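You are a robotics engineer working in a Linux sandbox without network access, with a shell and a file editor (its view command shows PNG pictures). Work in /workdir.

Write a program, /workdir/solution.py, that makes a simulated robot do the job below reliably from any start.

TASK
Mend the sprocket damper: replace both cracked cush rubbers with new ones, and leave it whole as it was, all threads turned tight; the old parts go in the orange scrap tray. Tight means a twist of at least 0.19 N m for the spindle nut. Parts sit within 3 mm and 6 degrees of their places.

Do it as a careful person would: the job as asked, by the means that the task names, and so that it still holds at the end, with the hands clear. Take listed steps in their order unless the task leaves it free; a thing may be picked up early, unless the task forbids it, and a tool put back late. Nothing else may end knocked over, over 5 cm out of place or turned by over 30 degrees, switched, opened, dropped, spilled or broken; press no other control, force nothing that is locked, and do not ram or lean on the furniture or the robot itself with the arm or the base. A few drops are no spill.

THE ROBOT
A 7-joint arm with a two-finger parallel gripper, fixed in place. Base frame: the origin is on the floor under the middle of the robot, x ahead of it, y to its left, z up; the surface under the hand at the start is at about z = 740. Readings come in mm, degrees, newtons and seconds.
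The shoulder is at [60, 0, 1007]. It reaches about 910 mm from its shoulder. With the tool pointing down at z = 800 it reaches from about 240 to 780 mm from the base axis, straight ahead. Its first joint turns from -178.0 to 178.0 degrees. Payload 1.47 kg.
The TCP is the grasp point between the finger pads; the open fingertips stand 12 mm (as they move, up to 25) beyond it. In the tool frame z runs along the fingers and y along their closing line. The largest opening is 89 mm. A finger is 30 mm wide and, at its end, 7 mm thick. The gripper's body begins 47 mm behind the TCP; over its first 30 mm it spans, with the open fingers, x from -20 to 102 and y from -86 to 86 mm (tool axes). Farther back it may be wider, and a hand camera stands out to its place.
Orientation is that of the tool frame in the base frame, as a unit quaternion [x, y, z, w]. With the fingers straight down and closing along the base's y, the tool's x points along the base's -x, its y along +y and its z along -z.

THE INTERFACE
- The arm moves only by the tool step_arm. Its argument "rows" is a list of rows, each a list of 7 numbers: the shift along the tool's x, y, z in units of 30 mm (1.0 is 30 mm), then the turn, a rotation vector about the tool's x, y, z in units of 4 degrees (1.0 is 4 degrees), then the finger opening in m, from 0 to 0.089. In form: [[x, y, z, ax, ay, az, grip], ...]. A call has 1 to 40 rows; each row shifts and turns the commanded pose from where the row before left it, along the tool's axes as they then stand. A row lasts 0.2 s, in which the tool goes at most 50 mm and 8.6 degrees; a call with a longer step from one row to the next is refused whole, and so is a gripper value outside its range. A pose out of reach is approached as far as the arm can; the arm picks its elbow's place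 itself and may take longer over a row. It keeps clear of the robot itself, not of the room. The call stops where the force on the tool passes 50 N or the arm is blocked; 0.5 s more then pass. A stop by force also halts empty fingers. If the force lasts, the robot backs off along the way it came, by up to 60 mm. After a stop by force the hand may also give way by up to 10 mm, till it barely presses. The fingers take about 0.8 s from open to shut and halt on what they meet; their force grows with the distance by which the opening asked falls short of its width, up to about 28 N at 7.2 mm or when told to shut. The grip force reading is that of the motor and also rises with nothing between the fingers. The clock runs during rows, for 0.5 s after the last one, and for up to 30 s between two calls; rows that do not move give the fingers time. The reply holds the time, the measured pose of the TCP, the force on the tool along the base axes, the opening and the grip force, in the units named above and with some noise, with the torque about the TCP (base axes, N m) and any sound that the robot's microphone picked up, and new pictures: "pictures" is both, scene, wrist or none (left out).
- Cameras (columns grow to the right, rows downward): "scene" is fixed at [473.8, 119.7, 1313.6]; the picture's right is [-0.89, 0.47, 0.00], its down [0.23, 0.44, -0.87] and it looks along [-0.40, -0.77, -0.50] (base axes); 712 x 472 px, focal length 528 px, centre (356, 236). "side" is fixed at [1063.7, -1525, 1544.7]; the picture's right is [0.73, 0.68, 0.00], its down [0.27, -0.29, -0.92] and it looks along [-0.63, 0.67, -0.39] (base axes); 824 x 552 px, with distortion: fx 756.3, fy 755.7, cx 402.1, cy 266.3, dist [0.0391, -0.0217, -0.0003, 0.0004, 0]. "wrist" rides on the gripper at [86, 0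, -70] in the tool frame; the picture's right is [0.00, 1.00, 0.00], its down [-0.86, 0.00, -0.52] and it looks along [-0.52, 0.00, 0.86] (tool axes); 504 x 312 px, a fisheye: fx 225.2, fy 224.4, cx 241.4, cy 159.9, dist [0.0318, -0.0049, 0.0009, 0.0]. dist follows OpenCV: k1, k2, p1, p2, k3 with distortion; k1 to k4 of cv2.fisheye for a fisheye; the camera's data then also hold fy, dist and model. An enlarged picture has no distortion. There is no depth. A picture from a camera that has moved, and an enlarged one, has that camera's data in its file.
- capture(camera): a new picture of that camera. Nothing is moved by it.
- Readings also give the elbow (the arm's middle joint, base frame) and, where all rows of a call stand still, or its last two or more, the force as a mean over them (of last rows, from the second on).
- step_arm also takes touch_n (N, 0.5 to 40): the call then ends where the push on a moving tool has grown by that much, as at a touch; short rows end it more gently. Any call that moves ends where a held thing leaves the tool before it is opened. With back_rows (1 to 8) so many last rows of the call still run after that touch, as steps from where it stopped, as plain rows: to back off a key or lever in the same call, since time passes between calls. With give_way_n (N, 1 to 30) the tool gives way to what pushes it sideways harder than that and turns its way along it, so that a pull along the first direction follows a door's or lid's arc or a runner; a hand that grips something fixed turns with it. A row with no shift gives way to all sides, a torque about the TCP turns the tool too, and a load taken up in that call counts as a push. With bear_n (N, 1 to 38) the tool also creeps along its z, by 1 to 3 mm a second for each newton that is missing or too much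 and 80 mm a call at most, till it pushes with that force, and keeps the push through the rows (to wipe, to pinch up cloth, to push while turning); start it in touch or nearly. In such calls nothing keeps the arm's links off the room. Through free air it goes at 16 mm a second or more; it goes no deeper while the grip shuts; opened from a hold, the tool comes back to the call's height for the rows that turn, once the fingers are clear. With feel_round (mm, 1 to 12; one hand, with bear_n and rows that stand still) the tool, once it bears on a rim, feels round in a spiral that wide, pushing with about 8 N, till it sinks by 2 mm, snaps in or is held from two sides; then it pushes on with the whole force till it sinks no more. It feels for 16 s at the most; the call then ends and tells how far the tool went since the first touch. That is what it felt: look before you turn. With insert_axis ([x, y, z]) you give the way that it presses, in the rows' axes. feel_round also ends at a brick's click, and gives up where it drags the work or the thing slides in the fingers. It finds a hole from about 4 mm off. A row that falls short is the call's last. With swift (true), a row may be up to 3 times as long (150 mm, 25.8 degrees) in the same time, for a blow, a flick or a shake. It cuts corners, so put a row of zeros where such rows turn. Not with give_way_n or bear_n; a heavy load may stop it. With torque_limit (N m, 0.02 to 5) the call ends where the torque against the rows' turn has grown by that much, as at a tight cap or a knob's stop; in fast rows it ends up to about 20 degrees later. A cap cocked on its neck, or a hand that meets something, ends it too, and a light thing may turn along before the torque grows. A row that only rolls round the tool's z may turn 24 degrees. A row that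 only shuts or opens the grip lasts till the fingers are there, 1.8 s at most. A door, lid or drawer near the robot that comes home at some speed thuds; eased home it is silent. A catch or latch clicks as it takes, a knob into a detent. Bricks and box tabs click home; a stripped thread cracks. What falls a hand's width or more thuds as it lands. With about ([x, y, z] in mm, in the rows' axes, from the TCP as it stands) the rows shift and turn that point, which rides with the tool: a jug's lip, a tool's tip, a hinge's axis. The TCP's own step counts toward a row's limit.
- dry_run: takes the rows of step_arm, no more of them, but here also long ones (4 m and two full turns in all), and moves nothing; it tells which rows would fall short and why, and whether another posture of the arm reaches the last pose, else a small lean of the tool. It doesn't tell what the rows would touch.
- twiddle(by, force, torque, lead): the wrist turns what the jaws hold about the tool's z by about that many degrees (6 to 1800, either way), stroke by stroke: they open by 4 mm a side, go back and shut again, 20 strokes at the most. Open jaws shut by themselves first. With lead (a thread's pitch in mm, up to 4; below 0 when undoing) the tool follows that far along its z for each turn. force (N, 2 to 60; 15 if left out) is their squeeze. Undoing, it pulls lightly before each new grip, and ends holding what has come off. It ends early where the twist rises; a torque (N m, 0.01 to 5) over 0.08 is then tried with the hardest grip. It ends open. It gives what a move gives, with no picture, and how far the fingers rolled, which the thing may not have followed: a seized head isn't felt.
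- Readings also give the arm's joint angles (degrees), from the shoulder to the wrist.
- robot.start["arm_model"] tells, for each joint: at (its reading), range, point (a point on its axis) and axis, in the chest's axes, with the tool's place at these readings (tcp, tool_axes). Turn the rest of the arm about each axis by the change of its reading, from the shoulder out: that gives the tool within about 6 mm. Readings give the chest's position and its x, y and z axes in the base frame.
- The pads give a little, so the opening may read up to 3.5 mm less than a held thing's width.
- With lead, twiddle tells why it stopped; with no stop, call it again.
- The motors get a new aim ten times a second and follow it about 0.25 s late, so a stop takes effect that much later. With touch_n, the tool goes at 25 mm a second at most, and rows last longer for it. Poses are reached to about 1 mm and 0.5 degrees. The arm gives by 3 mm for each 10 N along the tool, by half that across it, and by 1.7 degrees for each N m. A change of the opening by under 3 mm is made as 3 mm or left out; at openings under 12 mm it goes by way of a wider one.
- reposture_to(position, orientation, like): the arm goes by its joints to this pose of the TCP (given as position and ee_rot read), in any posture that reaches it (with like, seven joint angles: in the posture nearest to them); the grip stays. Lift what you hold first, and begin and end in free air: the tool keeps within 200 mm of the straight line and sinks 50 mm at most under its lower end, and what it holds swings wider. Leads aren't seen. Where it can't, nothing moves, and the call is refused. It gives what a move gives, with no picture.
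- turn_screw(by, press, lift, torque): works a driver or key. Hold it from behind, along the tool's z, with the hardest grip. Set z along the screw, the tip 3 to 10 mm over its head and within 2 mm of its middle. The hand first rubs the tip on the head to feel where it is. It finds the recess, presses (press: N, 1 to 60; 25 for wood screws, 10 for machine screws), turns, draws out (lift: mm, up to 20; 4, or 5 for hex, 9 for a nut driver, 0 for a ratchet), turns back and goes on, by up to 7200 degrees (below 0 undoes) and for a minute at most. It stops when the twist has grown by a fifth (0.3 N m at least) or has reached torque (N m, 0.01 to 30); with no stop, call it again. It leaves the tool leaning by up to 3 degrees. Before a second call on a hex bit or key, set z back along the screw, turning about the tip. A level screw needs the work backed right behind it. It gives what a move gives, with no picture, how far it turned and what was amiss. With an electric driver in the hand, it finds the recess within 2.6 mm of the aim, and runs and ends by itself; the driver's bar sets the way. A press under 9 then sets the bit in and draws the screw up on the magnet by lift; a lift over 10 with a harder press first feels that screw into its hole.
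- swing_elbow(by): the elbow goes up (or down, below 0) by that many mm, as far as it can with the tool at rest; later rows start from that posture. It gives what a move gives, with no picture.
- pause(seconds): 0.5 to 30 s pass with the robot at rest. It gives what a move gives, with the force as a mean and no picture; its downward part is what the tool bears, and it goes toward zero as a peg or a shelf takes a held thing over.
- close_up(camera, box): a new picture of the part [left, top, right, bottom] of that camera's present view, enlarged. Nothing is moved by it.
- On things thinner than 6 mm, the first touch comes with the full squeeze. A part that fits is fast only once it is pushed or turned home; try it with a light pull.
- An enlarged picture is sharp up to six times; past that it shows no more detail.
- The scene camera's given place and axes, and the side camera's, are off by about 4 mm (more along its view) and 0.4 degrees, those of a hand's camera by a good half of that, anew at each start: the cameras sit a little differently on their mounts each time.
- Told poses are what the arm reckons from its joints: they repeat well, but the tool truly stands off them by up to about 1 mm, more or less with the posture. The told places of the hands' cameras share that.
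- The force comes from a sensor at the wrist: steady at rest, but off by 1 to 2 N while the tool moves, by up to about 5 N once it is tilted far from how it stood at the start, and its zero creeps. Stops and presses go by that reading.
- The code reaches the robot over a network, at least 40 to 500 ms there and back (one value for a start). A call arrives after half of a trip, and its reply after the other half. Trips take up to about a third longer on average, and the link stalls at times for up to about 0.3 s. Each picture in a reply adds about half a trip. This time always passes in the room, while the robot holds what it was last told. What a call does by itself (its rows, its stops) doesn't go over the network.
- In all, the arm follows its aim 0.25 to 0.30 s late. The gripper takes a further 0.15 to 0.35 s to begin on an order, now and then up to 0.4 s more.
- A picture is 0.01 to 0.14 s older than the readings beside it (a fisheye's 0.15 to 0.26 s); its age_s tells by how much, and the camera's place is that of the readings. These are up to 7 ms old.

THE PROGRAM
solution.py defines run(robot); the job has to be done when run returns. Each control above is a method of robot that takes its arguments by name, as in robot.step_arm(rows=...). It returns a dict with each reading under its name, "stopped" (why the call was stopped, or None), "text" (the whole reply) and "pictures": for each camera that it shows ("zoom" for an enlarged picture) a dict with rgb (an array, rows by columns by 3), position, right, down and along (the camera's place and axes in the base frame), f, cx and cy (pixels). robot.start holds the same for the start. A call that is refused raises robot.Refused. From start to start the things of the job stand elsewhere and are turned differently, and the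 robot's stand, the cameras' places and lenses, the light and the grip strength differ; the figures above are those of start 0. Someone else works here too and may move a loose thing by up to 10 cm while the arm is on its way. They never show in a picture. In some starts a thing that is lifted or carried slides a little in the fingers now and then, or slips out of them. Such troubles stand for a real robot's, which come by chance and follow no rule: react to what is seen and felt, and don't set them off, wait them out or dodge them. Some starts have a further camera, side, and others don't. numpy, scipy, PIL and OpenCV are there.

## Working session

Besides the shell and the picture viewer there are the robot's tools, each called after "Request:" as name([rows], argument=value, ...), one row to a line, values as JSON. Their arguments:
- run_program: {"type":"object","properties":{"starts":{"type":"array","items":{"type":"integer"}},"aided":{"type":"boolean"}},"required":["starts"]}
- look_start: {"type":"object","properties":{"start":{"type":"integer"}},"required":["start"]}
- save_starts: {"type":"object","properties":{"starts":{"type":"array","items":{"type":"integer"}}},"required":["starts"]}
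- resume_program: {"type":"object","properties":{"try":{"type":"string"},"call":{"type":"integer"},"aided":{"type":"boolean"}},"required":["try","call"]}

Start 0 reads:
t: 0.0
position: [93.9, -350.8, 1100.4]
ee_rot: [0.0, 1.0, 0.001, 0.0]
ft_force: [0.1, 0.0, 0.0]
wrist_torque: [-0.01, 0.01, 0.01]
finger_gap: 88.8
gripper_force: 0.1
joint angles: [-84.5, -23.8, 0.1, 118.2, 0.0, 85.7, 95.5]
elbow: [52.9, 69.9, 1295.8]
chest position: [0.1, 0.1, 1007.2]
chest axes: [[1.0, -0.0004, 0.0], [0.0004, 1.0, 0.0], [0.0, 0.0, 1.0]]
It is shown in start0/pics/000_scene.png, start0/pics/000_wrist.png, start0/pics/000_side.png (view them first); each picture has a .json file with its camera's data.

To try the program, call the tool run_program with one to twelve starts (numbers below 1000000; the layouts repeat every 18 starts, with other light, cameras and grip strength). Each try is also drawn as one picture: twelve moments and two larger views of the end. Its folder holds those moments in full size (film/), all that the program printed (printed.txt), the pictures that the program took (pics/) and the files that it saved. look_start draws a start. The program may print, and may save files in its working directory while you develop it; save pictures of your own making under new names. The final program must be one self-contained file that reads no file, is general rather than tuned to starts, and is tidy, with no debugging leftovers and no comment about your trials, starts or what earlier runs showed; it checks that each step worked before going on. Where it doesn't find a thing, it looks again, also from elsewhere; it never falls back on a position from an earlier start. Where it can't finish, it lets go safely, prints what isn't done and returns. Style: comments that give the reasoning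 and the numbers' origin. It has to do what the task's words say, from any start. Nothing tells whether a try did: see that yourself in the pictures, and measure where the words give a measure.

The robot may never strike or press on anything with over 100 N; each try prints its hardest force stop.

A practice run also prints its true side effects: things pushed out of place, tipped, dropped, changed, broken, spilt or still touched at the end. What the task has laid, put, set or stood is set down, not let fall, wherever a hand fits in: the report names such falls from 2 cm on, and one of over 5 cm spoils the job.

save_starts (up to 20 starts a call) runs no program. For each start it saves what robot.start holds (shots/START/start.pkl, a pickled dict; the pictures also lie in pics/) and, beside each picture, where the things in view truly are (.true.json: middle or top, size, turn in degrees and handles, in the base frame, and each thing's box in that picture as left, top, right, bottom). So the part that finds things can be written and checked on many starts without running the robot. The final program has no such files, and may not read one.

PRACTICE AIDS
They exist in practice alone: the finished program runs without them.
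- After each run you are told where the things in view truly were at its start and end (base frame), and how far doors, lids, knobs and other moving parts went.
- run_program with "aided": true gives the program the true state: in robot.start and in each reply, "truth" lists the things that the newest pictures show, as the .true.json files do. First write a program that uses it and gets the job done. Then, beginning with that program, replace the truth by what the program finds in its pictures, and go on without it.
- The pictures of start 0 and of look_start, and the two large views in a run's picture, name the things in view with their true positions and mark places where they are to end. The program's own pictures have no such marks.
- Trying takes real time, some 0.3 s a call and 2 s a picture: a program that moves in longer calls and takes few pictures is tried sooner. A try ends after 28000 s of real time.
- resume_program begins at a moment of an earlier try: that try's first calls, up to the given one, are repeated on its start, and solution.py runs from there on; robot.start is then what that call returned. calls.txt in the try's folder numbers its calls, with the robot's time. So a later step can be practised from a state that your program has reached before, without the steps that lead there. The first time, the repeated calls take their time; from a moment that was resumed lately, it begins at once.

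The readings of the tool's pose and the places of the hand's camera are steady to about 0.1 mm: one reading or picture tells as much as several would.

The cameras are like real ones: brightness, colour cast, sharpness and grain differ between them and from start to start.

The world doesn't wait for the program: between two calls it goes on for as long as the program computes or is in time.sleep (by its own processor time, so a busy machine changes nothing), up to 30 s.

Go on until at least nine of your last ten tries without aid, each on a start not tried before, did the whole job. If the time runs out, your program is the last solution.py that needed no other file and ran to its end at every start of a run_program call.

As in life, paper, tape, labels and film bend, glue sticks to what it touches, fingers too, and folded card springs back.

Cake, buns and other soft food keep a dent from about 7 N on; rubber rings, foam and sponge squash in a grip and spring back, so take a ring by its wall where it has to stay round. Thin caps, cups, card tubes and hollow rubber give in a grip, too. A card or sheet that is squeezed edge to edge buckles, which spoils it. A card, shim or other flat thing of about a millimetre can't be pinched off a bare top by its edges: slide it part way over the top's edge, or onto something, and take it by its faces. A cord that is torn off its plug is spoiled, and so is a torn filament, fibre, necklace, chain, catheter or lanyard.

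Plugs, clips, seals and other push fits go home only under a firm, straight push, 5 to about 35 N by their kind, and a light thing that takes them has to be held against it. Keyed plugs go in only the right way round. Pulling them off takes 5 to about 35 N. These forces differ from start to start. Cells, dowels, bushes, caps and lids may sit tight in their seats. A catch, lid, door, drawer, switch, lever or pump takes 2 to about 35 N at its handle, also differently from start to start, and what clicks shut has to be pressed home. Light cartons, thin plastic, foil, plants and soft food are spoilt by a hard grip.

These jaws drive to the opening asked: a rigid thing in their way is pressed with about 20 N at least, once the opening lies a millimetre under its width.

```bash
cd /workdir && ls -laR . | head -50 && cat start0/pics/*.json
```

```text
.:
total 16
drwxr-xr-x  4 agent agent 4096 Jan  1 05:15 .
drwxr-xr-x 22 root  root  4096 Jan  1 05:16 ..
drwxr-xr-x  2 agent agent 4096 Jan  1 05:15 pics
drwxr-xr-x  3 agent agent 4096 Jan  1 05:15 start0

./pics:
total 8
drwxr-xr-x 2 agent agent 4096 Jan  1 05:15 .
drwxr-xr-x 4 agent agent 4096 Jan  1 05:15 ..

./start0:
total 12
drwxr-xr-x 3 agent agent 4096 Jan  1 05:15 .
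drwxr-xr-x 4 agent agent 4096 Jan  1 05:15 ..
drwxr-xr-x 2 agent agent 4096 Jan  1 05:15 pics

./start0/pics:
total 1424
drwxr-xr-x 2 agent agent   4096 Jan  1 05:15 .
drwxr-xr-x 3 agent agent   4096 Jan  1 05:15 ..
-rw-r--r-- 1 agent agent    194 Jan  1  1970 000_scene.json
-rw-r--r-- 1 agent agent 524580 Jan  1  1970 000_scene.png
-rw-r--r-- 1 agent agent    275 Jan  1  1970 000_side.json
-rw-r--r-- 1 agent agent 691548 Jan  1  1970 000_side.png
-rw-r--r-- 1 agent agent    267 Jan  1  1970 000_wrist.json
-rw-r--r-- 1 agent agent 215363 Jan  1  1970 000_wrist.png
{"position": [473.8, 119.7, 1313.6], "right": [-0.885, 0.4657, 0.0], "down": [0.2316, 0.4402, -0.8675], "along": [-0.404, -0.7677, -0.4974], "f": 528.1, "cx": 356.0, "cy": 236.0, "age_s": 0.026}{"position": [1063.7, -1525.0, 1544.7], "right": [0.7332, 0.68, 0.0], "down": [0.2658, -0.2866, -0.9204], "along": [-0.6259, 0.6749, -0.3909], "f": 756.3, "cx": 402.1, "cy": 266.3, "fy": 755.7, "dist": [0.0391, -0.0217, -0.0003, 0.0004, 0], "model": "radial", "age_s": 0.036}{"position": [7.8, -351.7, 1171.1], "right": [0.0004, 1.0, -0.0001], "down": [0.8558, -0.0003, 0.5174], "along": [0.5174, -0.0004, -0.8558], "f": 225.2, "cx": 241.4, "cy": 159.9, "fy": 224.4, "dist": [0.0318, -0.0049, 0.0009, 0.0], "model": "fisheye", "age_s": 0.242}
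```

View /workdir/start0/pics/000_scene.png

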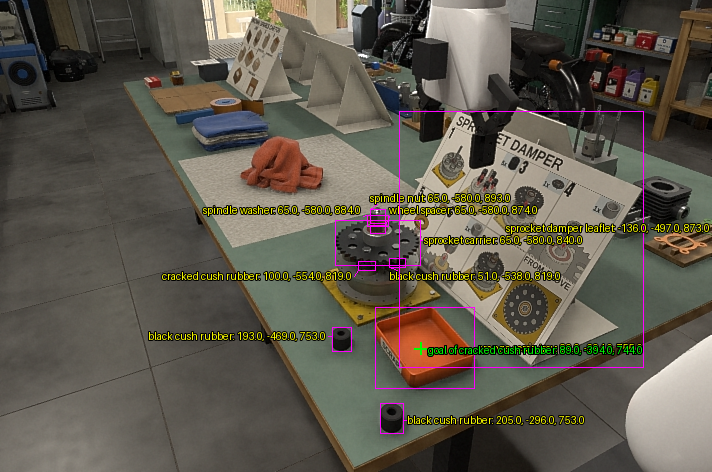

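View /workdir/start0/pics/000_wrist.png

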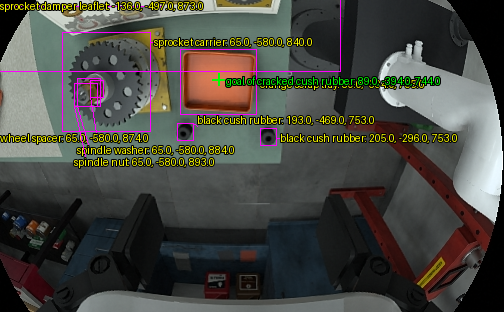

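View /workdir/start0/pics/000_side.png

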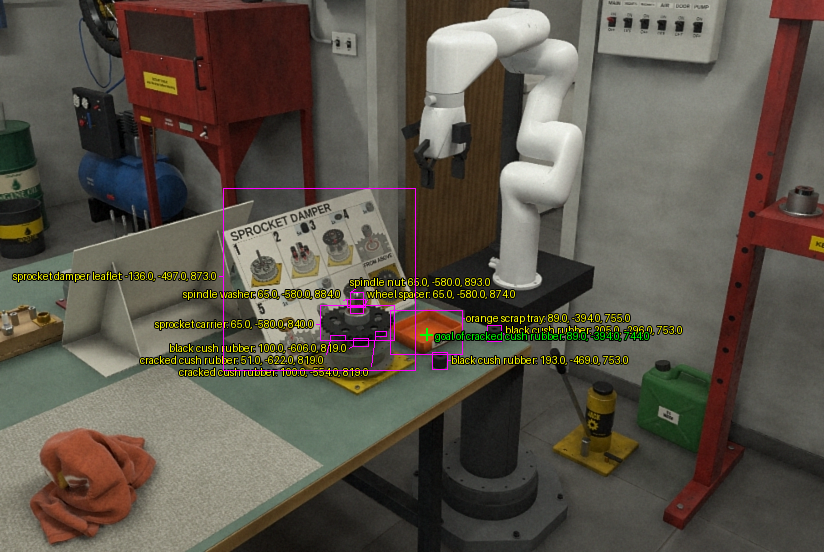

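Request:
save_starts(starts=[0,1,2,3,4,5,6,7,8,9,10,11,12,13,14,15,16,17])

```text
shots/0: start.pkl, pics/000_scene.true.json, pics/000_wrist.true.json, pics/000_side.true.json
shots/1: start.pkl, pics/000_scene.true.json, pics/000_wrist.true.json, pics/000_side.true.json
shots/2: start.pkl, pics/000_scene.true.json, pics/000_wrist.true.json, pics/000_side.true.json
shots/3: start.pkl, pics/000_scene.true.json, pics/000_wrist.true.json, pics/000_side.true.json
shots/4: start.pkl, pics/000_scene.true.json, pics/000_wrist.true.json, pics/000_side.true.json
shots/5: start.pkl, pics/000_scene.true.json, pics/000_wrist.true.json, pics/000_side.true.json
shots/6: start.pkl, pics/000_scene.true.json, pics/000_wrist.true.json, pics/000_side.true.json
shots/7: start.pkl, pics/000_scene.true.json, pics/000_wrist.true.json, pics/000_side.true.json
shots/8: start.pkl, pics/000_scene.true.json, pics/000_wrist.true.json, pics/000_side.true.json
shots/9: start.pkl, pics/000_scene.true.json, pics/000_wrist.true.json, pics/000_side.true.json
shots/10: start.pkl, pics/000_scene.true.json, pics/000_wrist.true.json, pics/000_side.true.json
shots/11: start.pkl, pics/000_scene.true.json, pics/000_wrist.true.json, pics/000_side.true.json
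shots/12: start.pkl, pics/000_scene.true.json, pics/000_wrist.true.json, pics/000_side.true.json
shots/13: start.pkl, pics/000_scene.true.json, pics/000_wrist.true.json, pics/000_side.true.json
shots/14: start.pkl, pics/000_scene.true.json, pics/000_wrist.true.json, pics/000_side.true.json
shots/15: start.pkl, pics/000_scene.true.json, pics/000_wrist.true.json, pics/000_side.true.json
shots/16: start.pkl, pics/000_scene.true.json, pics/000_wrist.true.json, pics/000_side.true.json
shots/17: start.pkl, pics/000_scene.true.json, pics/000_wrist.true.json, pics/000_side.true.json
```

```bash
cd /workdir && nproc && free -g && python3 -c "import cv2, scipy, numpy, sys; print(cv2.__version__, scipy.__version__, numpy.__version__, sys.version)"; pip list 2>/dev/null | head -50
```

```text
2
               total        used        free      shared  buff/cache   available
Mem:               3           0           3           0           0           3
Swap:              0           0           0
4.12.0 1.16.1 2.3.5 3.13.15 (main, Aug  5 2026, 12:25:43) [GCC 15.3.0]
```

```bash
cd /workdir && ls shots/0 shots/0/pics && cat shots/0/pics/000_scene.true.json && echo && python3 -c "
import pickle
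d=pickle.load(open('shots/0/start.pkl','rb'))
for k,v in d.items():
    if k=='pictures':
        for c,p in v.items(): print(c,{a:(b if a!='rgb' else b.shape) for a,b in p.items()})
    else: print(k,':',v)
"
```

```text
shots/0:
pics
start.pkl

shots/0/pics:
000_scene.json
000_scene.png
000_scene.true.json
000_side.json
000_side.png
000_side.true.json
000_wrist.json
000_wrist.png
000_wrist.true.json
{"time_s": 0.0, "things": [{"name": "black cush rubber", "centre": [193.0, -469.0, 753.0], "size": [30.0, 30.0, 26.0], "yaw": -89.0, "tilt": 0, "foot_top_z": [740.0, 766.0], "box": [332, 327, 351, 351]}, {"name": "black cush rubber", "centre": [100.0, -606.0, 819.0], "size": [30.0, 30.0, 26.0], "yaw": 90.0, "tilt": 0, "foot_top_z": [806.0, 832.0]}, {"name": "black cush rubber", "centre": [205.0, -296.0, 753.0], "size": [30.0, 30.0, 26.0], "yaw": -70.0, "tilt": 0, "foot_top_z": [740.0, 766.0], "box": [380, 403, 403, 433]}, {"name": "black cush rubber", "centre": [51.0, -538.0, 819.0], "size": [30.0, 30.0, 26.0], "yaw": 90.0, "tilt": 0, "foot_top_z": [806.0, 832.0], "box": [389, 258, 405, 267]}, {"name": "sprocket carrier", "centre": [65.0, -580.0, 840.0], "size": [147.0, 140.0, 52.0], "yaw": 90.0, "tilt": 0, "foot_top_z": [814.0, 866.0], "box": [335, 220, 420, 265]}, {"name": "wheel spacer", "centre": [65.0, -580.0, 874.0], "size": [26.0, 25.0, 16.0], "yaw": 90.0, "tilt": 0, "foot_top_z": [866.0, 882.0], "box": [370, 225, 385, 233]}, {"name": "spindle washer", "centre": [65.0, -580.0, 884.0], "size": [36.0, 34.0, 4.0], "yaw": 90.0, "tilt": 0, "foot_top_z": [882.0, 886.0], "box": [367, 215, 388, 226]}, {"name": "spindle nut", "centre": [65.0, -580.0, 893.0], "size": [24.0, 28.0, 15.0], "yaw": 90.0, "tilt": 0, "foot_top_z": [886.0, 901.0], "box": [370, 209, 385, 223]}, {"name":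 "cracked cush rubber", "centre": [51.0, -622.0, 819.0], "size": [30.0, 30.0, 26.0], "yaw": 90.0, "tilt": 0, "foot_top_z": [806.0, 832.0]}, {"name": "cracked cush rubber", "centre": [100.0, -554.0, 819.0], "size": [30.0, 30.0, 26.0], "yaw": 90.0, "tilt": 0, "foot_top_z": [806.0, 832.0], "box": [358, 261, 375, 270]}, {"name": "w scrap", "top": [89.0, -394.0, 744.0], "size": [124.0, 104.0], "yaw": 86.0}, {"name": "orange scrap tray", "centre": [89.0, -394.0, 755.0], "size": [130.0, 110.0, 30.0], "yaw": 86.0, "tilt": 0, "foot_top_z": [740.0, 770.0], "box": [375, 307, 474, 388]}, {"name": "sprocket damper leaflet", "centre": [-136.0, -497.0, 873.0], "size": [420.0, 193.0, 265.0], "yaw": 90.0, "tilt": 0, "foot_top_z": [740.0, 1005.0], "box": [399, 111, 643, 367]}]}
stopped : None
text : t: 0.0
position: [93.9, -350.8, 1100.4]
ee_rot: [0.0, 1.0, 0.001, 0.0]
ft_force: [0.1, 0.0, 0.0]
wrist_torque: [-0.01, 0.01, 0.01]
finger_gap: 88.8
gripper_force: 0.1
joint angles: [-84.5, -23.8, 0.1, 118.2, 0.0, 85.7, 95.5]
elbow: [52.9, 69.9, 1295.8]
chest position: [0.1, 0.1, 1007.2]
chest axes: [[1.0, -0.0004, 0.0], [0.0004, 1.0, 0.0], [0.0, 0.0, 1.0]]
t : 0.0
position : [93.9, -350.8, 1100.4]
ee_rot : [0.0, 1.0, 0.001, 0.0]
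ft_force : [0.1, 0.0, 0.0]
wrist_torque : [-0.01, 0.01, 0.01]
finger_gap : 88.8
gripper_force : 0.1
joint angles : [-84.5, -23.8, 0.1, 118.2, 0.0, 85.7, 95.5]
elbow : [52.9, 69.9, 1295.8]
chest position : [0.1, 0.1, 1007.2]
chest axes : [[1.0, -0.0004, 0.0], [0.0004, 1.0, 0.0], [0.0, 0.0, 1.0]]
scene {'position': array([ 473.8,  119.7, 1313.6]), 'right': array([-0.885 ,  0.4657,  0.    ]), 'down': array([ 0.2316,  0.4402, -0.8675]), 'along': array([-0.404 , -0.7677, -0.4974]), 'f': 528.1, 'cx': 356.0, 'cy': 236.0, 'age_s': 0.026, 'rgb': (472, 712, 3)}
wrist {'position': array([   7.8, -351.7, 1171.1]), 'right': array([ 4.e-04,  1.e+00, -1.e-04]), 'down': array([ 8.558e-01, -3.000e-04,  5.174e-01]), 'along': array([ 5.174e-01, -4.000e-04, -8.558e-01]), 'f': 225.2, 'cx': 241.4, 'cy': 159.9, 'fy': 224.4, 'dist': array([ 0.0318, -0.0049,  0.0009,  0.    ]), 'model': 'fisheye', 'age_s': 0.242, 'rgb': (312, 504, 3)}
side {'position': array([ 1063.7, -1525. ,  1544.7]), 'right': array([0.7332, 0.68  , 0.    ]), 'down': array([ 0.2658, -0.2866, -0.9204]), 'along': array([-0.6259,  0.6749, -0.3909]), 'f': 756.3, 'cx': 402.1, 'cy': 266.3, 'fy': 755.7, 'dist': array([ 0.0391, -0.0217, -0.0003,  0.0004,  0.    ]), 'model': 'radial', 'age_s': 0.036, 'rgb': (552, 824, 3)}
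arm_model : {'at': [-84.5, -23.83, 0.05, 118.21, -0.01, 85.74, 95.52], 'range': [[-175.0, 175.0], [-116.0, 118.0], [-175.0, 175.0], [-3.0, 181.0], [-175.0, 175.0], [-95.0, 178.0], [-175.0, 175.0]], 'point': [[60.0, 0.0, 0.0], [60.0, 0.0, 0.0], [48.6, 117.9, 268.0], [53.3, 70.1, 289.2], [86.9, -275.7, 340.4], [86.9, -275.7, 340.4], [94.2, -351.2, 243.2]], 'axis': [[0.0, 0.0, 1.0], [0.9954, 0.0959, 0.0], [-0.0388, 0.4022, 0.9147], [0.9953, 0.0967, -0.0004], [0.0964, -0.9924, -0.0762], [0.9953, 0.0968, -0.0005], [-0.0007, 0.002, -1.0]], 'slides': [False, False, False, False, False, False, False], 'tcp': [94.1, -350.9, 93.4], 'tool_axes': [[-1.0, -0.0005, 0.0007], [-0.0005, 1.0, 0.002], [-0.0007, 0.002, -1.0]]}
```

```bash
cd /workdir && python3 -c "
import pickle, cv2, numpy as np
ims=[]
for i in range(18):
    d=pickle.load(open(f'shots/{i}/start.pkl','rb'))
    print(i,d['position'],d['ee_rot'],d.get('joint angles') or d.get('joint_angles'),[ (c,p['rgb'].shape[:2],p['position']) for c,p in d['pictures'].items()])
    im=d['pictures']['scene']['rgb'][...,::-1].copy()
    im=cv2.resize(im,(640,424)); cv2.putText(im,str(i),(10,30),0,1,(0,255,255),2)
    ims.append(im)
for k in range(2):
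    cv2.imwrite(f'pics/scenes{k}.png',np.vstack([np.hstack(ims[k*9+r*3:k*9+r*3+3]) for r in range(3)]))
"
```

```text
0 [93.9, -350.8, 1100.4] [0.0, 1.0, 0.001, 0.0] [-84.5, -23.8, 0.1, 118.2, 0.0, 85.7, 95.5] [('scene', (472, 712), array([ 473.8,  119.7, 1313.6])), ('wrist', (312, 504), array([   7.8, -351.7, 1171.1])), ('side', (552, 824), array([ 1063.7, -1525. ,  1544.7]))]
1 [180.0, -468.1, 1063.9] [0.0, 1.0, 0.001, 0.0] [-75.0, 0.8, -0.6, 100.1, 0.0, 79.2, 104.4] [('scene', (472, 712), array([ 860.1,   96.9, 1374.8])), ('wrist', (312, 504), array([  93.9, -467.9, 1134.8])), ('side', (552, 824), array([-293.4,   26.9, 1071.4]))]
2 [374.3, 327.1, 1096.5] [0.001, 1.0, 0.002, 0.0] [45.4, -4.7, 0.6, 101.0, 0.2, 83.6, -133.9] [('scene', (472, 712), array([-168.3,  300.5, 1442.2])), ('wrist', (312, 504), array([ 288.9,  327.7, 1167.3])), ('side', (552, 824), array([ 582.4, -535.4, 1182. ]))]
3 [314.8, -58.5, 1160.4] [-0.001, 1.0, 0.0, 0.0] [-84.1, -54.2, 31.8, 115.1, 27.5, 112.2, 126.9] [('scene', (472, 712), array([1227.2, -388.5, 1109.3])), ('wrist', (312, 504), array([ 229.7,  -59.1, 1231.1])), ('side', (552, 824), array([ 329.2,  904.7, 1179.3]))]
4 [-9.3, -395.8, 1146.8] [-0.001, 1.0, 0.0, -0.001] [-99.7, -12.8, -0.1, 100.8, -0.1, 91.9, 80.1] [('scene', (472, 712), array([ 253.3,   51.6, 1371.7])), ('wrist', (312, 504), array([ -94.5, -395.9, 1217.6])), ('side', (552, 824), array([-690.2, -724. , 1126.2]))]
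5 [32.7, -367.1, 1109.9] [0.001, 1.0, -0.001, 0.001] [-93.6, -20.8, -0.5, 114.2, -0.1, 86.5, 86.0] [('scene', (472, 712), array([1061.4,  291. , 1691.6])), ('wrist', (312, 504), array([ -53.3, -367.4, 1180.5])), ('side', (552, 824), array([-364.9,   31.2, 1243.3]))]
6 [472.4, 248.9, 1126.8] [0.001, 1.0, 0.0, 0.0] [22.9, 2.0, 8.4, 88.3, -0.3, 89.7, -148.6] [('scene', (472, 712), array([-132.6,  832.2, 1621.3])), ('wrist', (312, 504), array([ 387.2,  249.5, 1197.7])), ('side', (552, 824), array([   9.2, -399.2, 1164.1]))]
7 [386.8, 60.6, 1138.3] [0.001, 1.0, 0.0, 0.0] [79.5, -42.8, -41.2, 111.9, -27.1, 101.6, -139.0] [('scene', (472, 712), array([-279.8, 1207.5, 1539.5])), ('wrist', (312, 504), array([ 301.5,   61. , 1209.1])), ('side', (552, 824), array([ -15.2, -366.2, 1192.2]))]
8 [449.5, 280.6, 1078.3] [-0.001, 1.0, -0.001, 0.0] [33.1, 0.3, 2.7, 98.4, -0.1, 81.4, -144.3] [('scene', (472, 712), array([  27.4,  991.8, 1358.9])), ('wrist', (312, 504), array([ 364.2,  281.1, 1149. ])), ('side', (552, 824), array([ 160.8, -316.9, 1184.3]))]
9 [-114.1, 463.5, 1134.9] [0.0, 1.0, -0.002, 0.001] [109.2, 5.4, 1.5, 82.8, -0.1, 92.0, -69.3] [('scene', (472, 712), array([-404.8,  114.4, 1379.4])), ('wrist', (312, 504), array([-199.5,  463.1, 1205.4])), ('side', (552, 824), array([ 775.2,  128.4, 1166. ]))]
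10 [319.4, 427.9, 1142.4] [0.001, 1.0, 0.0, 0.0] [53.6, 6.8, 5.8, 79.9, -0.7, 93.3, -120.7] [('scene', (472, 712), array([ 118.2, -357.8, 1421. ])), ('wrist', (312, 504), array([ 233.3,  428.6, 1213.1])), ('side', (552, 824), array([ -27.6, 1187.6, 1178.3]))]
11 [269.9, 357.8, 1071.1] [0.0, 1.0, 0.0, 0.0] [59.2, -12.5, 0.4, 113.0, 0.1, 79.4, -120.4] [('scene', (472, 712), array([1525.5,  765. , 1209.9])), ('wrist', (312, 504), array([ 183.7,  358.3, 1141.5])), ('side', (552, 824), array([-223.1,  111.5, 1256.2]))]
12 [387.0, 61.8, 1104.3] [0.001, 1.0, 0.001, 0.001] [79.1, -45.4, -42.5, 118.5, -29.0, 97.2, -137.6] [('scene', (472, 712), array([1272.7, -283.5, 1138.3])), ('wrist', (312, 504), array([ 300.6,   61.8, 1175.3])), ('side', (552, 824), array([ 259.7,  560.6, 1138.2]))]
13 [374.5, 114.7, 1085.1] [0.0, 1.0, 0.0, 0.0] [69.3, -36.3, -34.6, 122.9, -19.7, 88.3, -139.2] [('scene', (472, 712), array([ 431.2,  321.8, 1729.8])), ('wrist', (312, 504), array([ 288.5,  115. , 1155.6])), ('side', (552, 824), array([-191. , 1133. , 1368.2]))]
14 [133.4, -350.5, 1069.9] [0.0, 1.0, 0.0, 0.0] [-78.3, -23.4, 0.1, 123.0, 0.0, 80.5, 101.8] [('scene', (472, 712), array([-485.2, -640. , 1469.9])), ('wrist', (312, 504), array([  47.9, -350. , 1140.5])), ('side', (552, 824), array([ 512.3,  361.6, 1376.2]))]
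15 [423.3, -0.6, 1070.0] [0.002, 1.0, 0.001, 0.0] [81.3, -51.1, -51.8, 119.0, -38.0, 96.6, -142.4] [('scene', (472, 712), array([ -37.8,  515.9, 1330. ])), ('wrist', (312, 504), array([ 3.3690e+02, -4.0000e-01,  1.1409e+03])), ('side', (552, 824), array([1543.6,  658.2, 1283.8]))]
16 [397.7, -210.4, 1092.3] [0.001, 1.0, 0.001, 0.0] [-41.0, -15.6, 7.6, 112.3, 2.1, 83.2, 146.2] [('scene', (472, 712), array([ 412.7,  696.7, 1514.1])), ('wrist', (312, 504), array([ 311.5, -211.1, 1163. ])), ('side', (552, 824), array([1248.7, -253.2, 1109.9]))]
17 [-49.1, 402.8, 1102.7] [0.002, 1.0, 0.0, -0.001] [105.0, -11.5, 0.1, 106.9, 0.1, 84.6, -74.8] [('scene', (472, 712), array([ 401.4, 1644.6, 1168.8])), ('wrist', (312, 504), array([-134.9,  403.7, 1173.7])), ('side', (552, 824), array([-598.5,  378.3, 1103.3]))]
```

View /workdir/pics/scenes0.png

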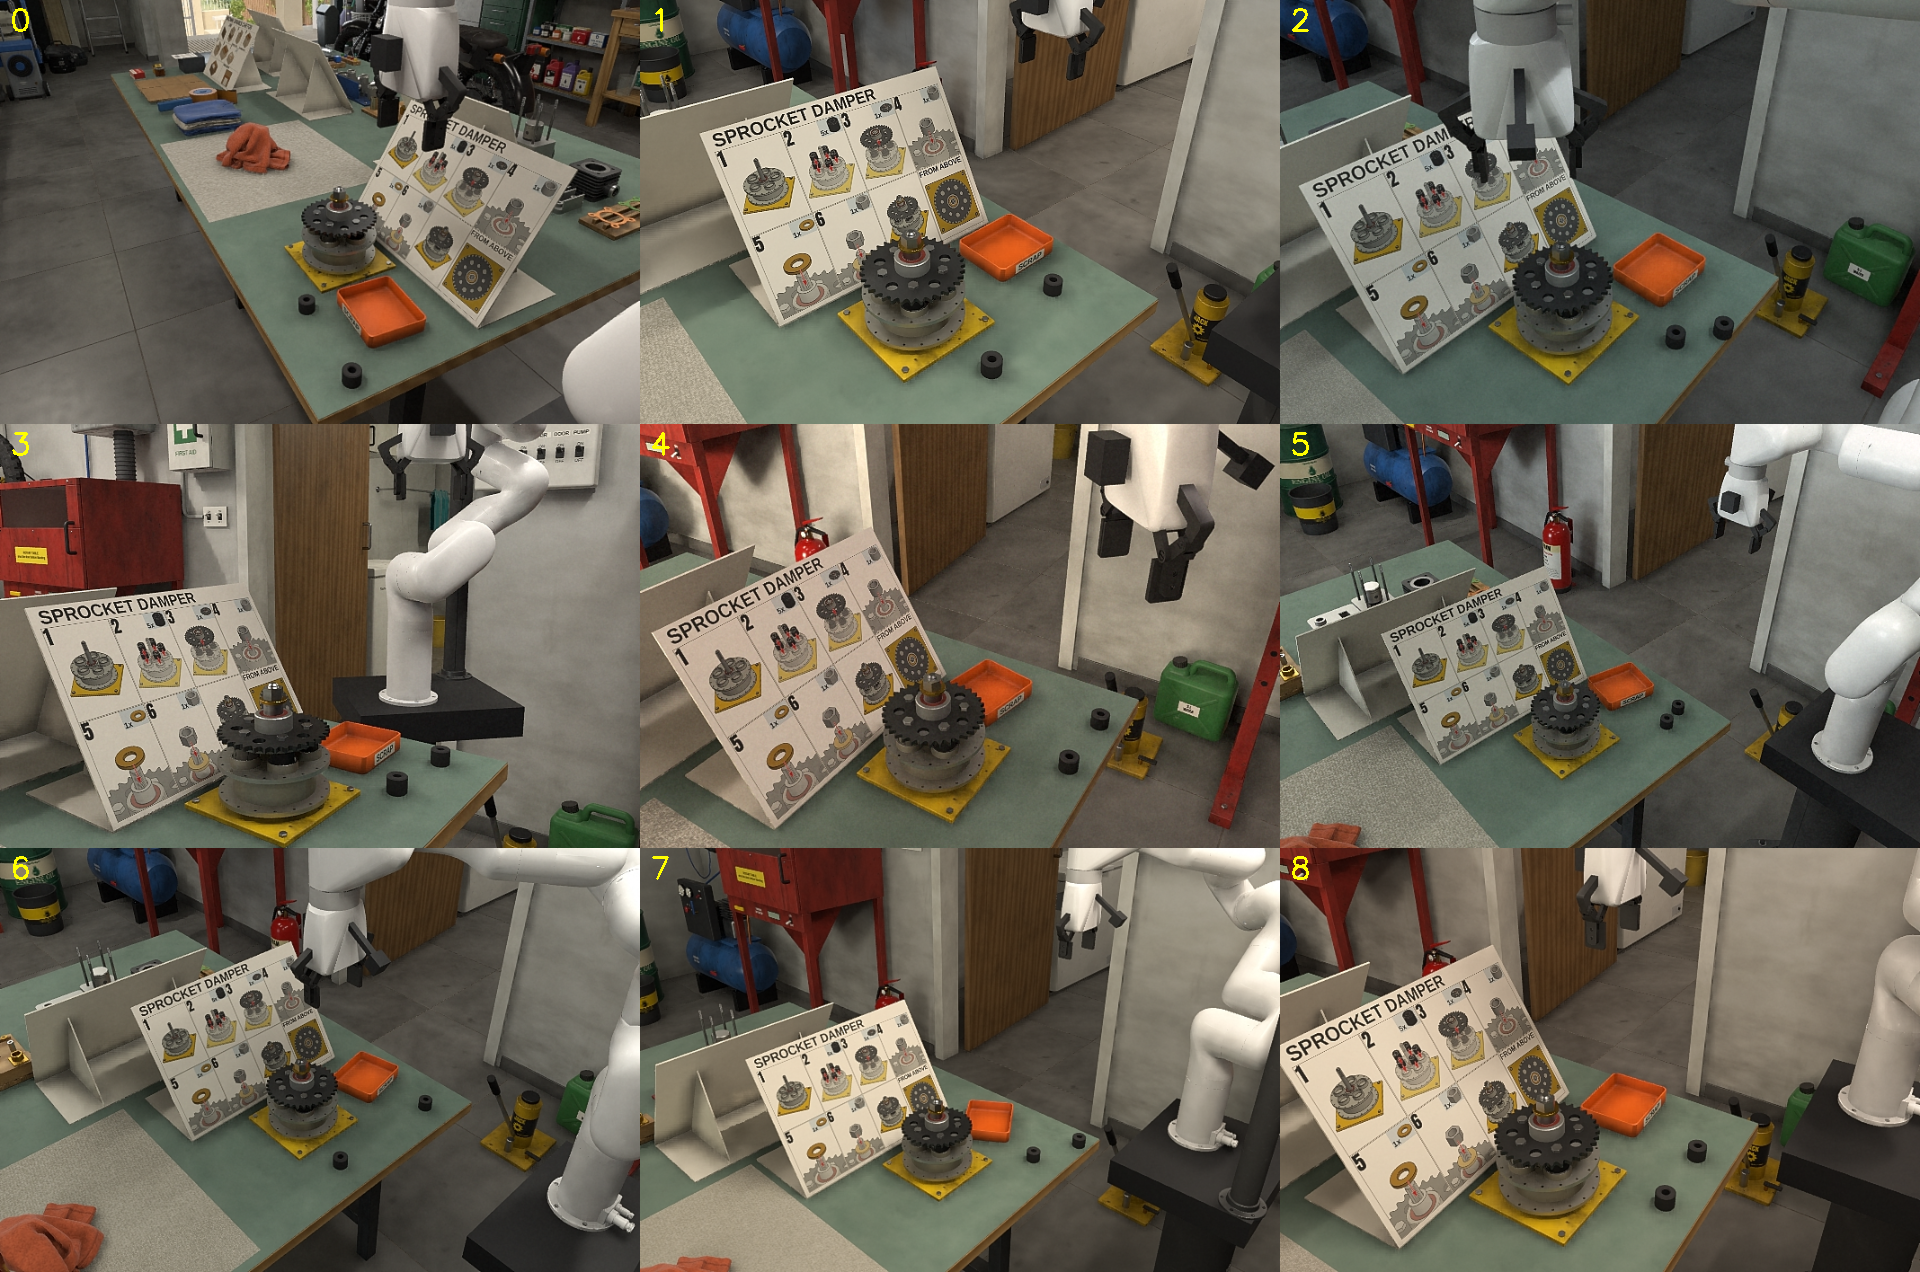

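View /workdir/pics/scenes1.png

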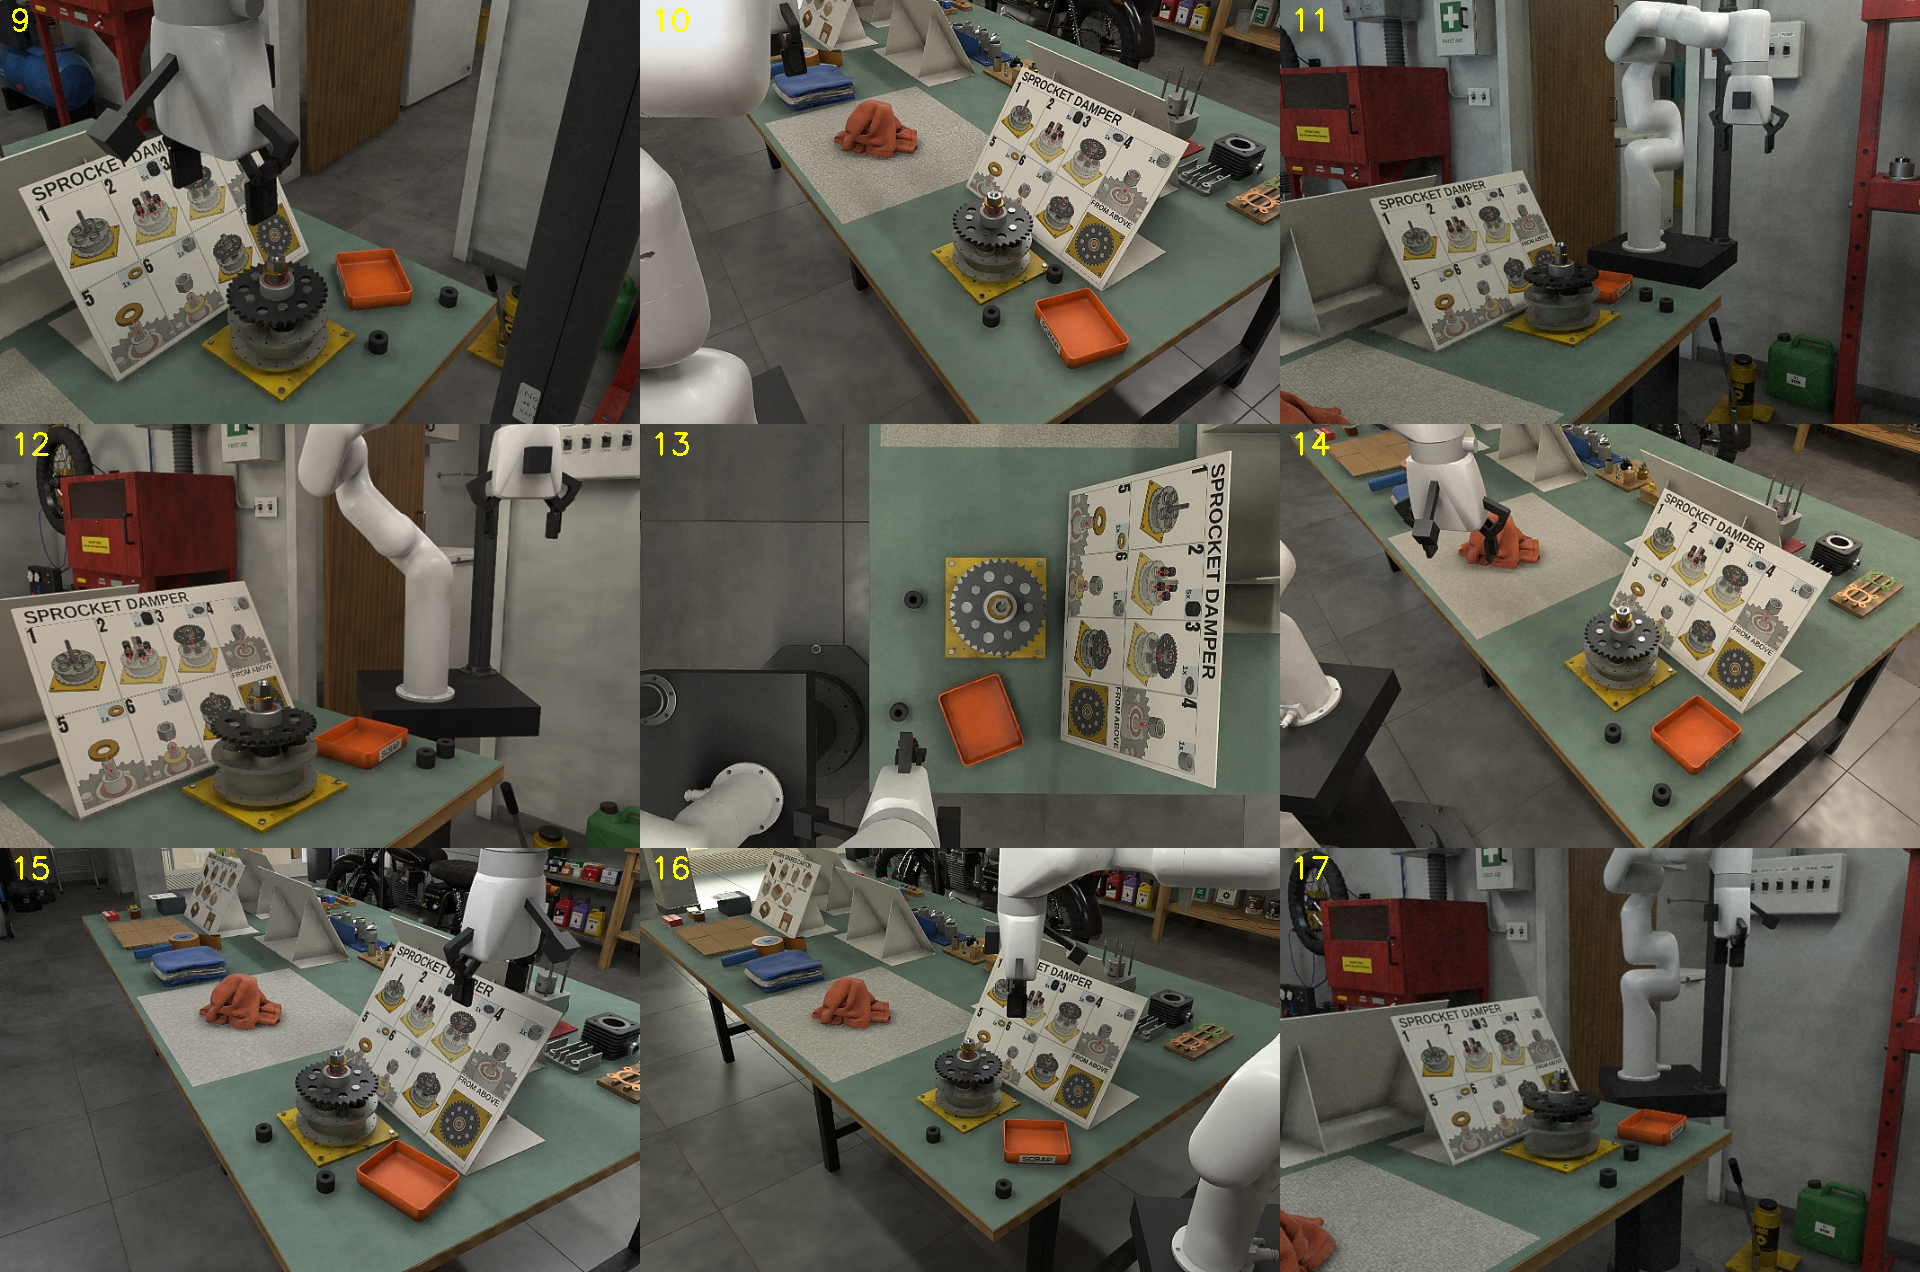

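```bash
cd /workdir && cat > tab.py <<'E'
import json,glob,numpy as np,pickle
for i in range(18):
    T=[]
    for f in glob.glob(f'shots/{i}/pics/*.true.json'):
        for t in json.load(open(f))['things']:
            t={k:v for k,v in t.items() if k!='box'}
            if t not in T: T.append(t)
    d=pickle.load(open(f'shots/{i}/start.pkl','rb'))
    c=[t for t in T if t['name']=='sprocket carrier'][0]
    L=[t for t in T if 'leaflet' in t['name']][0]
    a=np.radians(L['yaw']); R=np.array([[np.cos(a),np.sin(a)],[-np.sin(a),np.cos(a)]])
    C=np.array(c['centre'][:2])
    print('==',i,'hub',c['centre'],'r=%.0f'%np.hypot(*C),'yaw',c['yaw'],'leaf yaw',L['yaw'],'robot rel',np.round(R@(-C)),'tcp rel',np.round(R@(np.array(d['position'][:2])-C)), 'chest',d['chest position'])
    for t in T:
        if 'centre' in t and t['name'] not in('sprocket carrier',):
            p=R@(np.array(t['centre'][:2])-C)
            print('    ',t['name'],np.round(p),t['centre'][2],'yaw',t['yaw']-L['yaw'],t['size'],'r=%.0f'%np.hypot(*t['centre'][:2]))
E
python3 tab.py
```

```text
== 0 hub [65.0, -580.0, 840.0] r=584 yaw 90.0 leaf yaw 90.0 robot rel [580.  65.] tcp rel [229. -29.] chest [0.1, 0.1, 1007.2]
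     black cush rubber [ 111. -128.] 753.0 yaw -179.0 [30.0, 30.0, 26.0] r=507
     black cush rubber [-26. -35.] 819.0 yaw 0.0 [30.0, 30.0, 26.0] r=614
     black cush rubber [ 284. -140.] 753.0 yaw -160.0 [30.0, 30.0, 26.0] r=360
     black cush rubber [42. 14.] 819.0 yaw 0.0 [30.0, 30.0, 26.0] r=540
     wheel spacer [0. 0.] 874.0 yaw 0.0 [26.0, 25.0, 16.0] r=584
     spindle washer [0. 0.] 884.0 yaw 0.0 [36.0, 34.0, 4.0] r=584
     spindle nut [0. 0.] 893.0 yaw 0.0 [24.0, 28.0, 15.0] r=584
     cracked cush rubber [-42.  14.] 819.0 yaw 0.0 [30.0, 30.0, 26.0] r=624
     cracked cush rubber [ 26. -35.] 819.0 yaw 0.0 [30.0, 30.0, 26.0] r=563
     orange scrap tray [186. -24.] 755.0 yaw -4.0 [130.0, 110.0, 30.0] r=404
     sprocket damper leaflet [ 83. 201.] 873.0 yaw 0.0 [420.0, 193.0, 265.0] r=515
== 1 hub [480.0, -435.0, 840.0] r=648 yaw 180.0 leaf yaw 179.0 robot rel [ 488. -427.] tcp rel [299.  38.] chest [0.1, 0.1, 1007.1]
     black cush rubber [208. -88.] 753.0 yaw -94.0 [30.0, 30.0, 26.0] r=439
     black cush rubber [-25. -36.] 819.0 yaw 1.0 [30.0, 30.0, 26.0] r=644
     black cush rubber [  21. -146.] 753.0 yaw -169.0 [30.0, 30.0, 26.0] r=545
     black cush rubber [42. 15.] 819.0 yaw 1.0 [30.0, 30.0, 26.0] r=627
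     wheel spacer [0. 0.] 874.0 yaw 1.0 [26.0, 25.0, 16.0] r=648
     spindle washer [0. 0.] 884.0 yaw -359.0 [36.0, 34.0, 4.0] r=648
     spindle nut [0. 0.] 893.0 yaw -359.0 [24.0, 28.0, 15.0] r=648
     cracked cush rubber [ 27. -36.] 819.0 yaw 1.0 [30.0, 30.0, 26.0] r=604
     orange scrap tray [219.  32.] 755.0 yaw -358.0 [130.0, 110.0, 30.0] r=531
     sprocket damper leaflet [ 45. 213.] 873.0 yaw 0.0 [420.0, 193.0, 265.0] r=777
== 2 hub [463.0, 293.0, 840.0] r=548 yaw -45.0 leaf yaw -47.0 robot rel [-101. -538.] tcp rel [-85. -42.] chest [0.0, -0.0, 1007.1]
     black cush rubber [ 150. -197.] 753.0 yaw 120.0 [30.0, 30.0, 26.0] r=424
     black cush rubber [-24. -36.] 819.0 yaw 2.0 [30.0, 30.0, 26.0] r=508
     black cush rubber [  85. -153.] 753.0 yaw 214.0 [30.0, 30.0, 26.0] r=428
     black cush rubber [41. 15.] 819.0 yaw 2.0 [30.0, 30.0, 26.0] r=571
     wheel spacer [0. 0.] 874.0 yaw 2.0 [26.0, 25.0, 16.0] r=548
     spindle washer [0. 0.] 884.0 yaw 2.0 [36.0, 34.0, 4.0] r=548
     spindle nut [0. 0.] 893.0 yaw 2.0 [24.0, 28.0, 15.0] r=548
     cracked cush rubber [ 27. -34.] 819.0 yaw 2.0 [30.0, 30.0, 26.0] r=520
     sprocket damper leaflet [-18. 201.] 873.0 yaw 0.0 [420.0, 193.0, 265.0] r=744
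     orange scrap tray [191. -43.] 755.0 yaw -1.0 [130.0, 110.0, 30.0] r=576Traceback (most recent call last):
  File "/workdir/tab.py", line 10, in <module>
    L=[t for t in T if 'leaflet' in t['name']][0]
      ~~~~~~~~~~~~~~~~~~~~~~~~~~~~~~~~~~~~~~~~^^^
IndexError: list index out of range
```

```bash
cd /workdir && cat > solution.py <<'E'
import cv2
def run(robot):
    def sv(n,r):
        p=r['pictures']['zoom']
        print(n,p['rgb'].shape,{k:v for k,v in p.items() if k!='rgb'}, r['text'])
    sv('leaf',robot.close_up(camera='scene',box=[10,110,370,450]))
    sv('leaf1',robot.close_up(camera='scene',box=[10,130,200,320]))
    sv('leaf2',robot.close_up(camera='scene',box=[160,110,360,300]))
    sv('leaf3',robot.close_up(camera='scene',box=[80,280,260,450]))
    sv('hub',robot.close_up(camera='scene',box=[240,260,420,440]))
    print(robot.start.keys(), robot.start['pictures'].keys())
    print(robot.start.get('truth'))
    print([a for a in dir(robot) if not a.startswith('_')])
E
```

```text
(no output)
```

Request:
run_program(starts=[4], aided=true)

```text
start 4: the program ran to its end; ended at 1 s after 5 calls; force stops 0; side effects: none; picture: runs/002_start4/film.png
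truly, at the start (base frame, mm): black cush rubber middle [-41.0, -548.0, 753.0], turned 71.0 degrees; black cush rubber middle [145.0, -561.0, 819.0], turned -135.0 degrees; black cush rubber middle [-128.0, -630.0, 753.0], turned 127.0 degrees; black cush rubber middle [132.0, -644.0, 819.0], turned -135.0 degrees; sprocket carrier middle [152.0, -605.0, 840.0], turned -135.0 degrees; wheel spacer middle [152.0, -605.0, 874.0], turned -135.0 degrees; spindle washer middle [152.0, -605.0, 884.0], turned -135.0 degrees; spindle nut middle [152.0, -605.0, 893.0], turned -135.0 degrees; cracked cush rubber middle [191.0, -585.0, 819.0], turned -135.0 degrees; cracked cush rubber middle [109.0, -598.0, 819.0], turned -135.0 degrees; w scrap top [35.0, -743.0, 744.0], turned -146.0 degrees
truly, at the end (base frame, mm): black cush rubber middle [-41.0, -548.0, 753.0], turned 71.0 degrees; black cush rubber middle [145.0, -561.0, 819.0], turned -135.0 degrees; black cush rubber middle [-128.0, -630.0, 753.0], turned 127.0 degrees; black cush rubber middle [132.0, -644.0, 819.0], turned -135.0 degrees; sprocket carrier middle [152.0, -605.0, 840.0], turned -135.0 degrees; wheel spacer middle [152.0, -605.0, 874.0], turned -135.0 degrees; spindle washer middle [152.0, -605.0, 884.0], turned -135.0 degrees; spindle nut middle [152.0, -605.0, 893.0], turned -135.0 degrees; cracked cush rubber middle [191.0, -585.0, 819.0], turned -135.0 degrees; cracked cush rubber middle [109.0, -598.0, 819.0], turned -135.0 degrees; w scrap top [35.0, -743.0, 744.0], turned -146.0 degrees
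 'age_s': 0.043} 2.48 times; it has an f, cx and cy of its own
leaf3 (472, 712, 3) {'position': array([ 253.3,   51.6, 1371.7]), 'right': array([-0.9748,  0.2233,  0.    ]), 'down': array([ 0.1164,  0.508 , -0.8535]), 'along': array([-0.1905, -0.8319, -0.5212]), 'f': 1800.3, 'cx': 872.4, 'cy': -122.2, 'age_s': 0.019} 2.78 times; it has an f, cx and cy of its own
hub (472, 712, 3) {'position': array([ 253.3,   51.6, 1371.7]), 'right': array([-0.9748,  0.2233,  0.    ]), 'down': array([ 0.1164,  0.508 , -0.8535]), 'along': array([-0.1905, -0.8319, -0.5212]), 'f': 1700.3, 'cx': 424.2, 'cy': -62.9, 'age_s': 0.019} 2.62 times; it has an f, cx and cy of its own
dict_keys(['stopped', 'text', 't', 'position', 'ee_rot', 'ft_force', 'wrist_torque', 'finger_gap', 'gripper_force', 'joint angles', 'elbow', 'chest position', 'chest axes', 'truth', 'pictures', 'arm_model']) dict_keys(['scene', 'wrist', 'side'])
[{'name': 'black cush rubber', 'centre': [-41.0, -548.0, 753.0], 'size': [30.0, 30.0, 26.0], 'yaw': 71.0, 'tilt': 0, 'foot_top_z': [740.0, 766.0]}, {'name': 'black cush rubber', 'centre': [145.0, -561.0, 819.0], 'size': [30.0, 30.0, 26.0], 'yaw': -135.0, 'tilt': 0, 'foot_top_z': [806.0, 832.0]}, {'name': 'black cush rubber', 'centre': [-128.0, -630.0, 753.0], 'size': [30.0, 30.0, 26.0], 'yaw': 127.0, 'tilt': 0, 'foot_top_z': [740.0, 766.0]}, {'name': 'black cush rubber', 'centre': [132.0, -644.0, 819.0], 'size': [30.0, 30.0, 26.0], 'yaw': -135.0, 'tilt': 0, 'foot_top_z': [806.0, 832.0]}, {'name': 'sprocket carrier', 'centre': [152.0, -605.0, 840.0], 'size': [147.0, 140.0, 52.0], 'yaw': -135.0, 'tilt': 0, 'foot_top_z': [814.0, 866.0]}, {'name': 'wheel spacer', 'centre': [152.0, -605.0, 874.0], 'size': [26.0, 25.0, 16.0], 'yaw': -135.0, 'tilt': 0, 'foot_top_z': [866.0, 882.0]}, {'name':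 'spindle washer', 'centre': [152.0, -605.0, 884.0], 'size': [36.0, 34.0, 4.0], 'yaw': -135.0, 'tilt': 0, 'foot_top_z': [882.0, 886.0]}, {'name': 'spindle nut', 'centre': [152.0, -605.0, 893.0], 'size': [24.0, 28.0, 15.0], 'yaw': -135.0, 'tilt': 0, 'foot_top_z': [886.0, 901.0]}, {'name': 'cracked cush rubber', 'centre': [191.0, -585.0, 819.0], 'size': [30.0, 30.0, 26.0], 'yaw': -135.0, 'tilt': 0, 'foot_top_z': [806.0, 832.0]}, {'name': 'cracked cush rubber', 'centre': [109.0, -598.0, 819.0], 'size': [30.0, 30.0, 26.0], 'yaw': -135.0, 'tilt': 0, 'foot_top_z': [806.0, 832.0]}, {'name': 'w scrap', 'top': [35.0, -743.0, 744.0], 'size': [124.0, 104.0], 'yaw': -146.0}]
['Refused', 'start']
```

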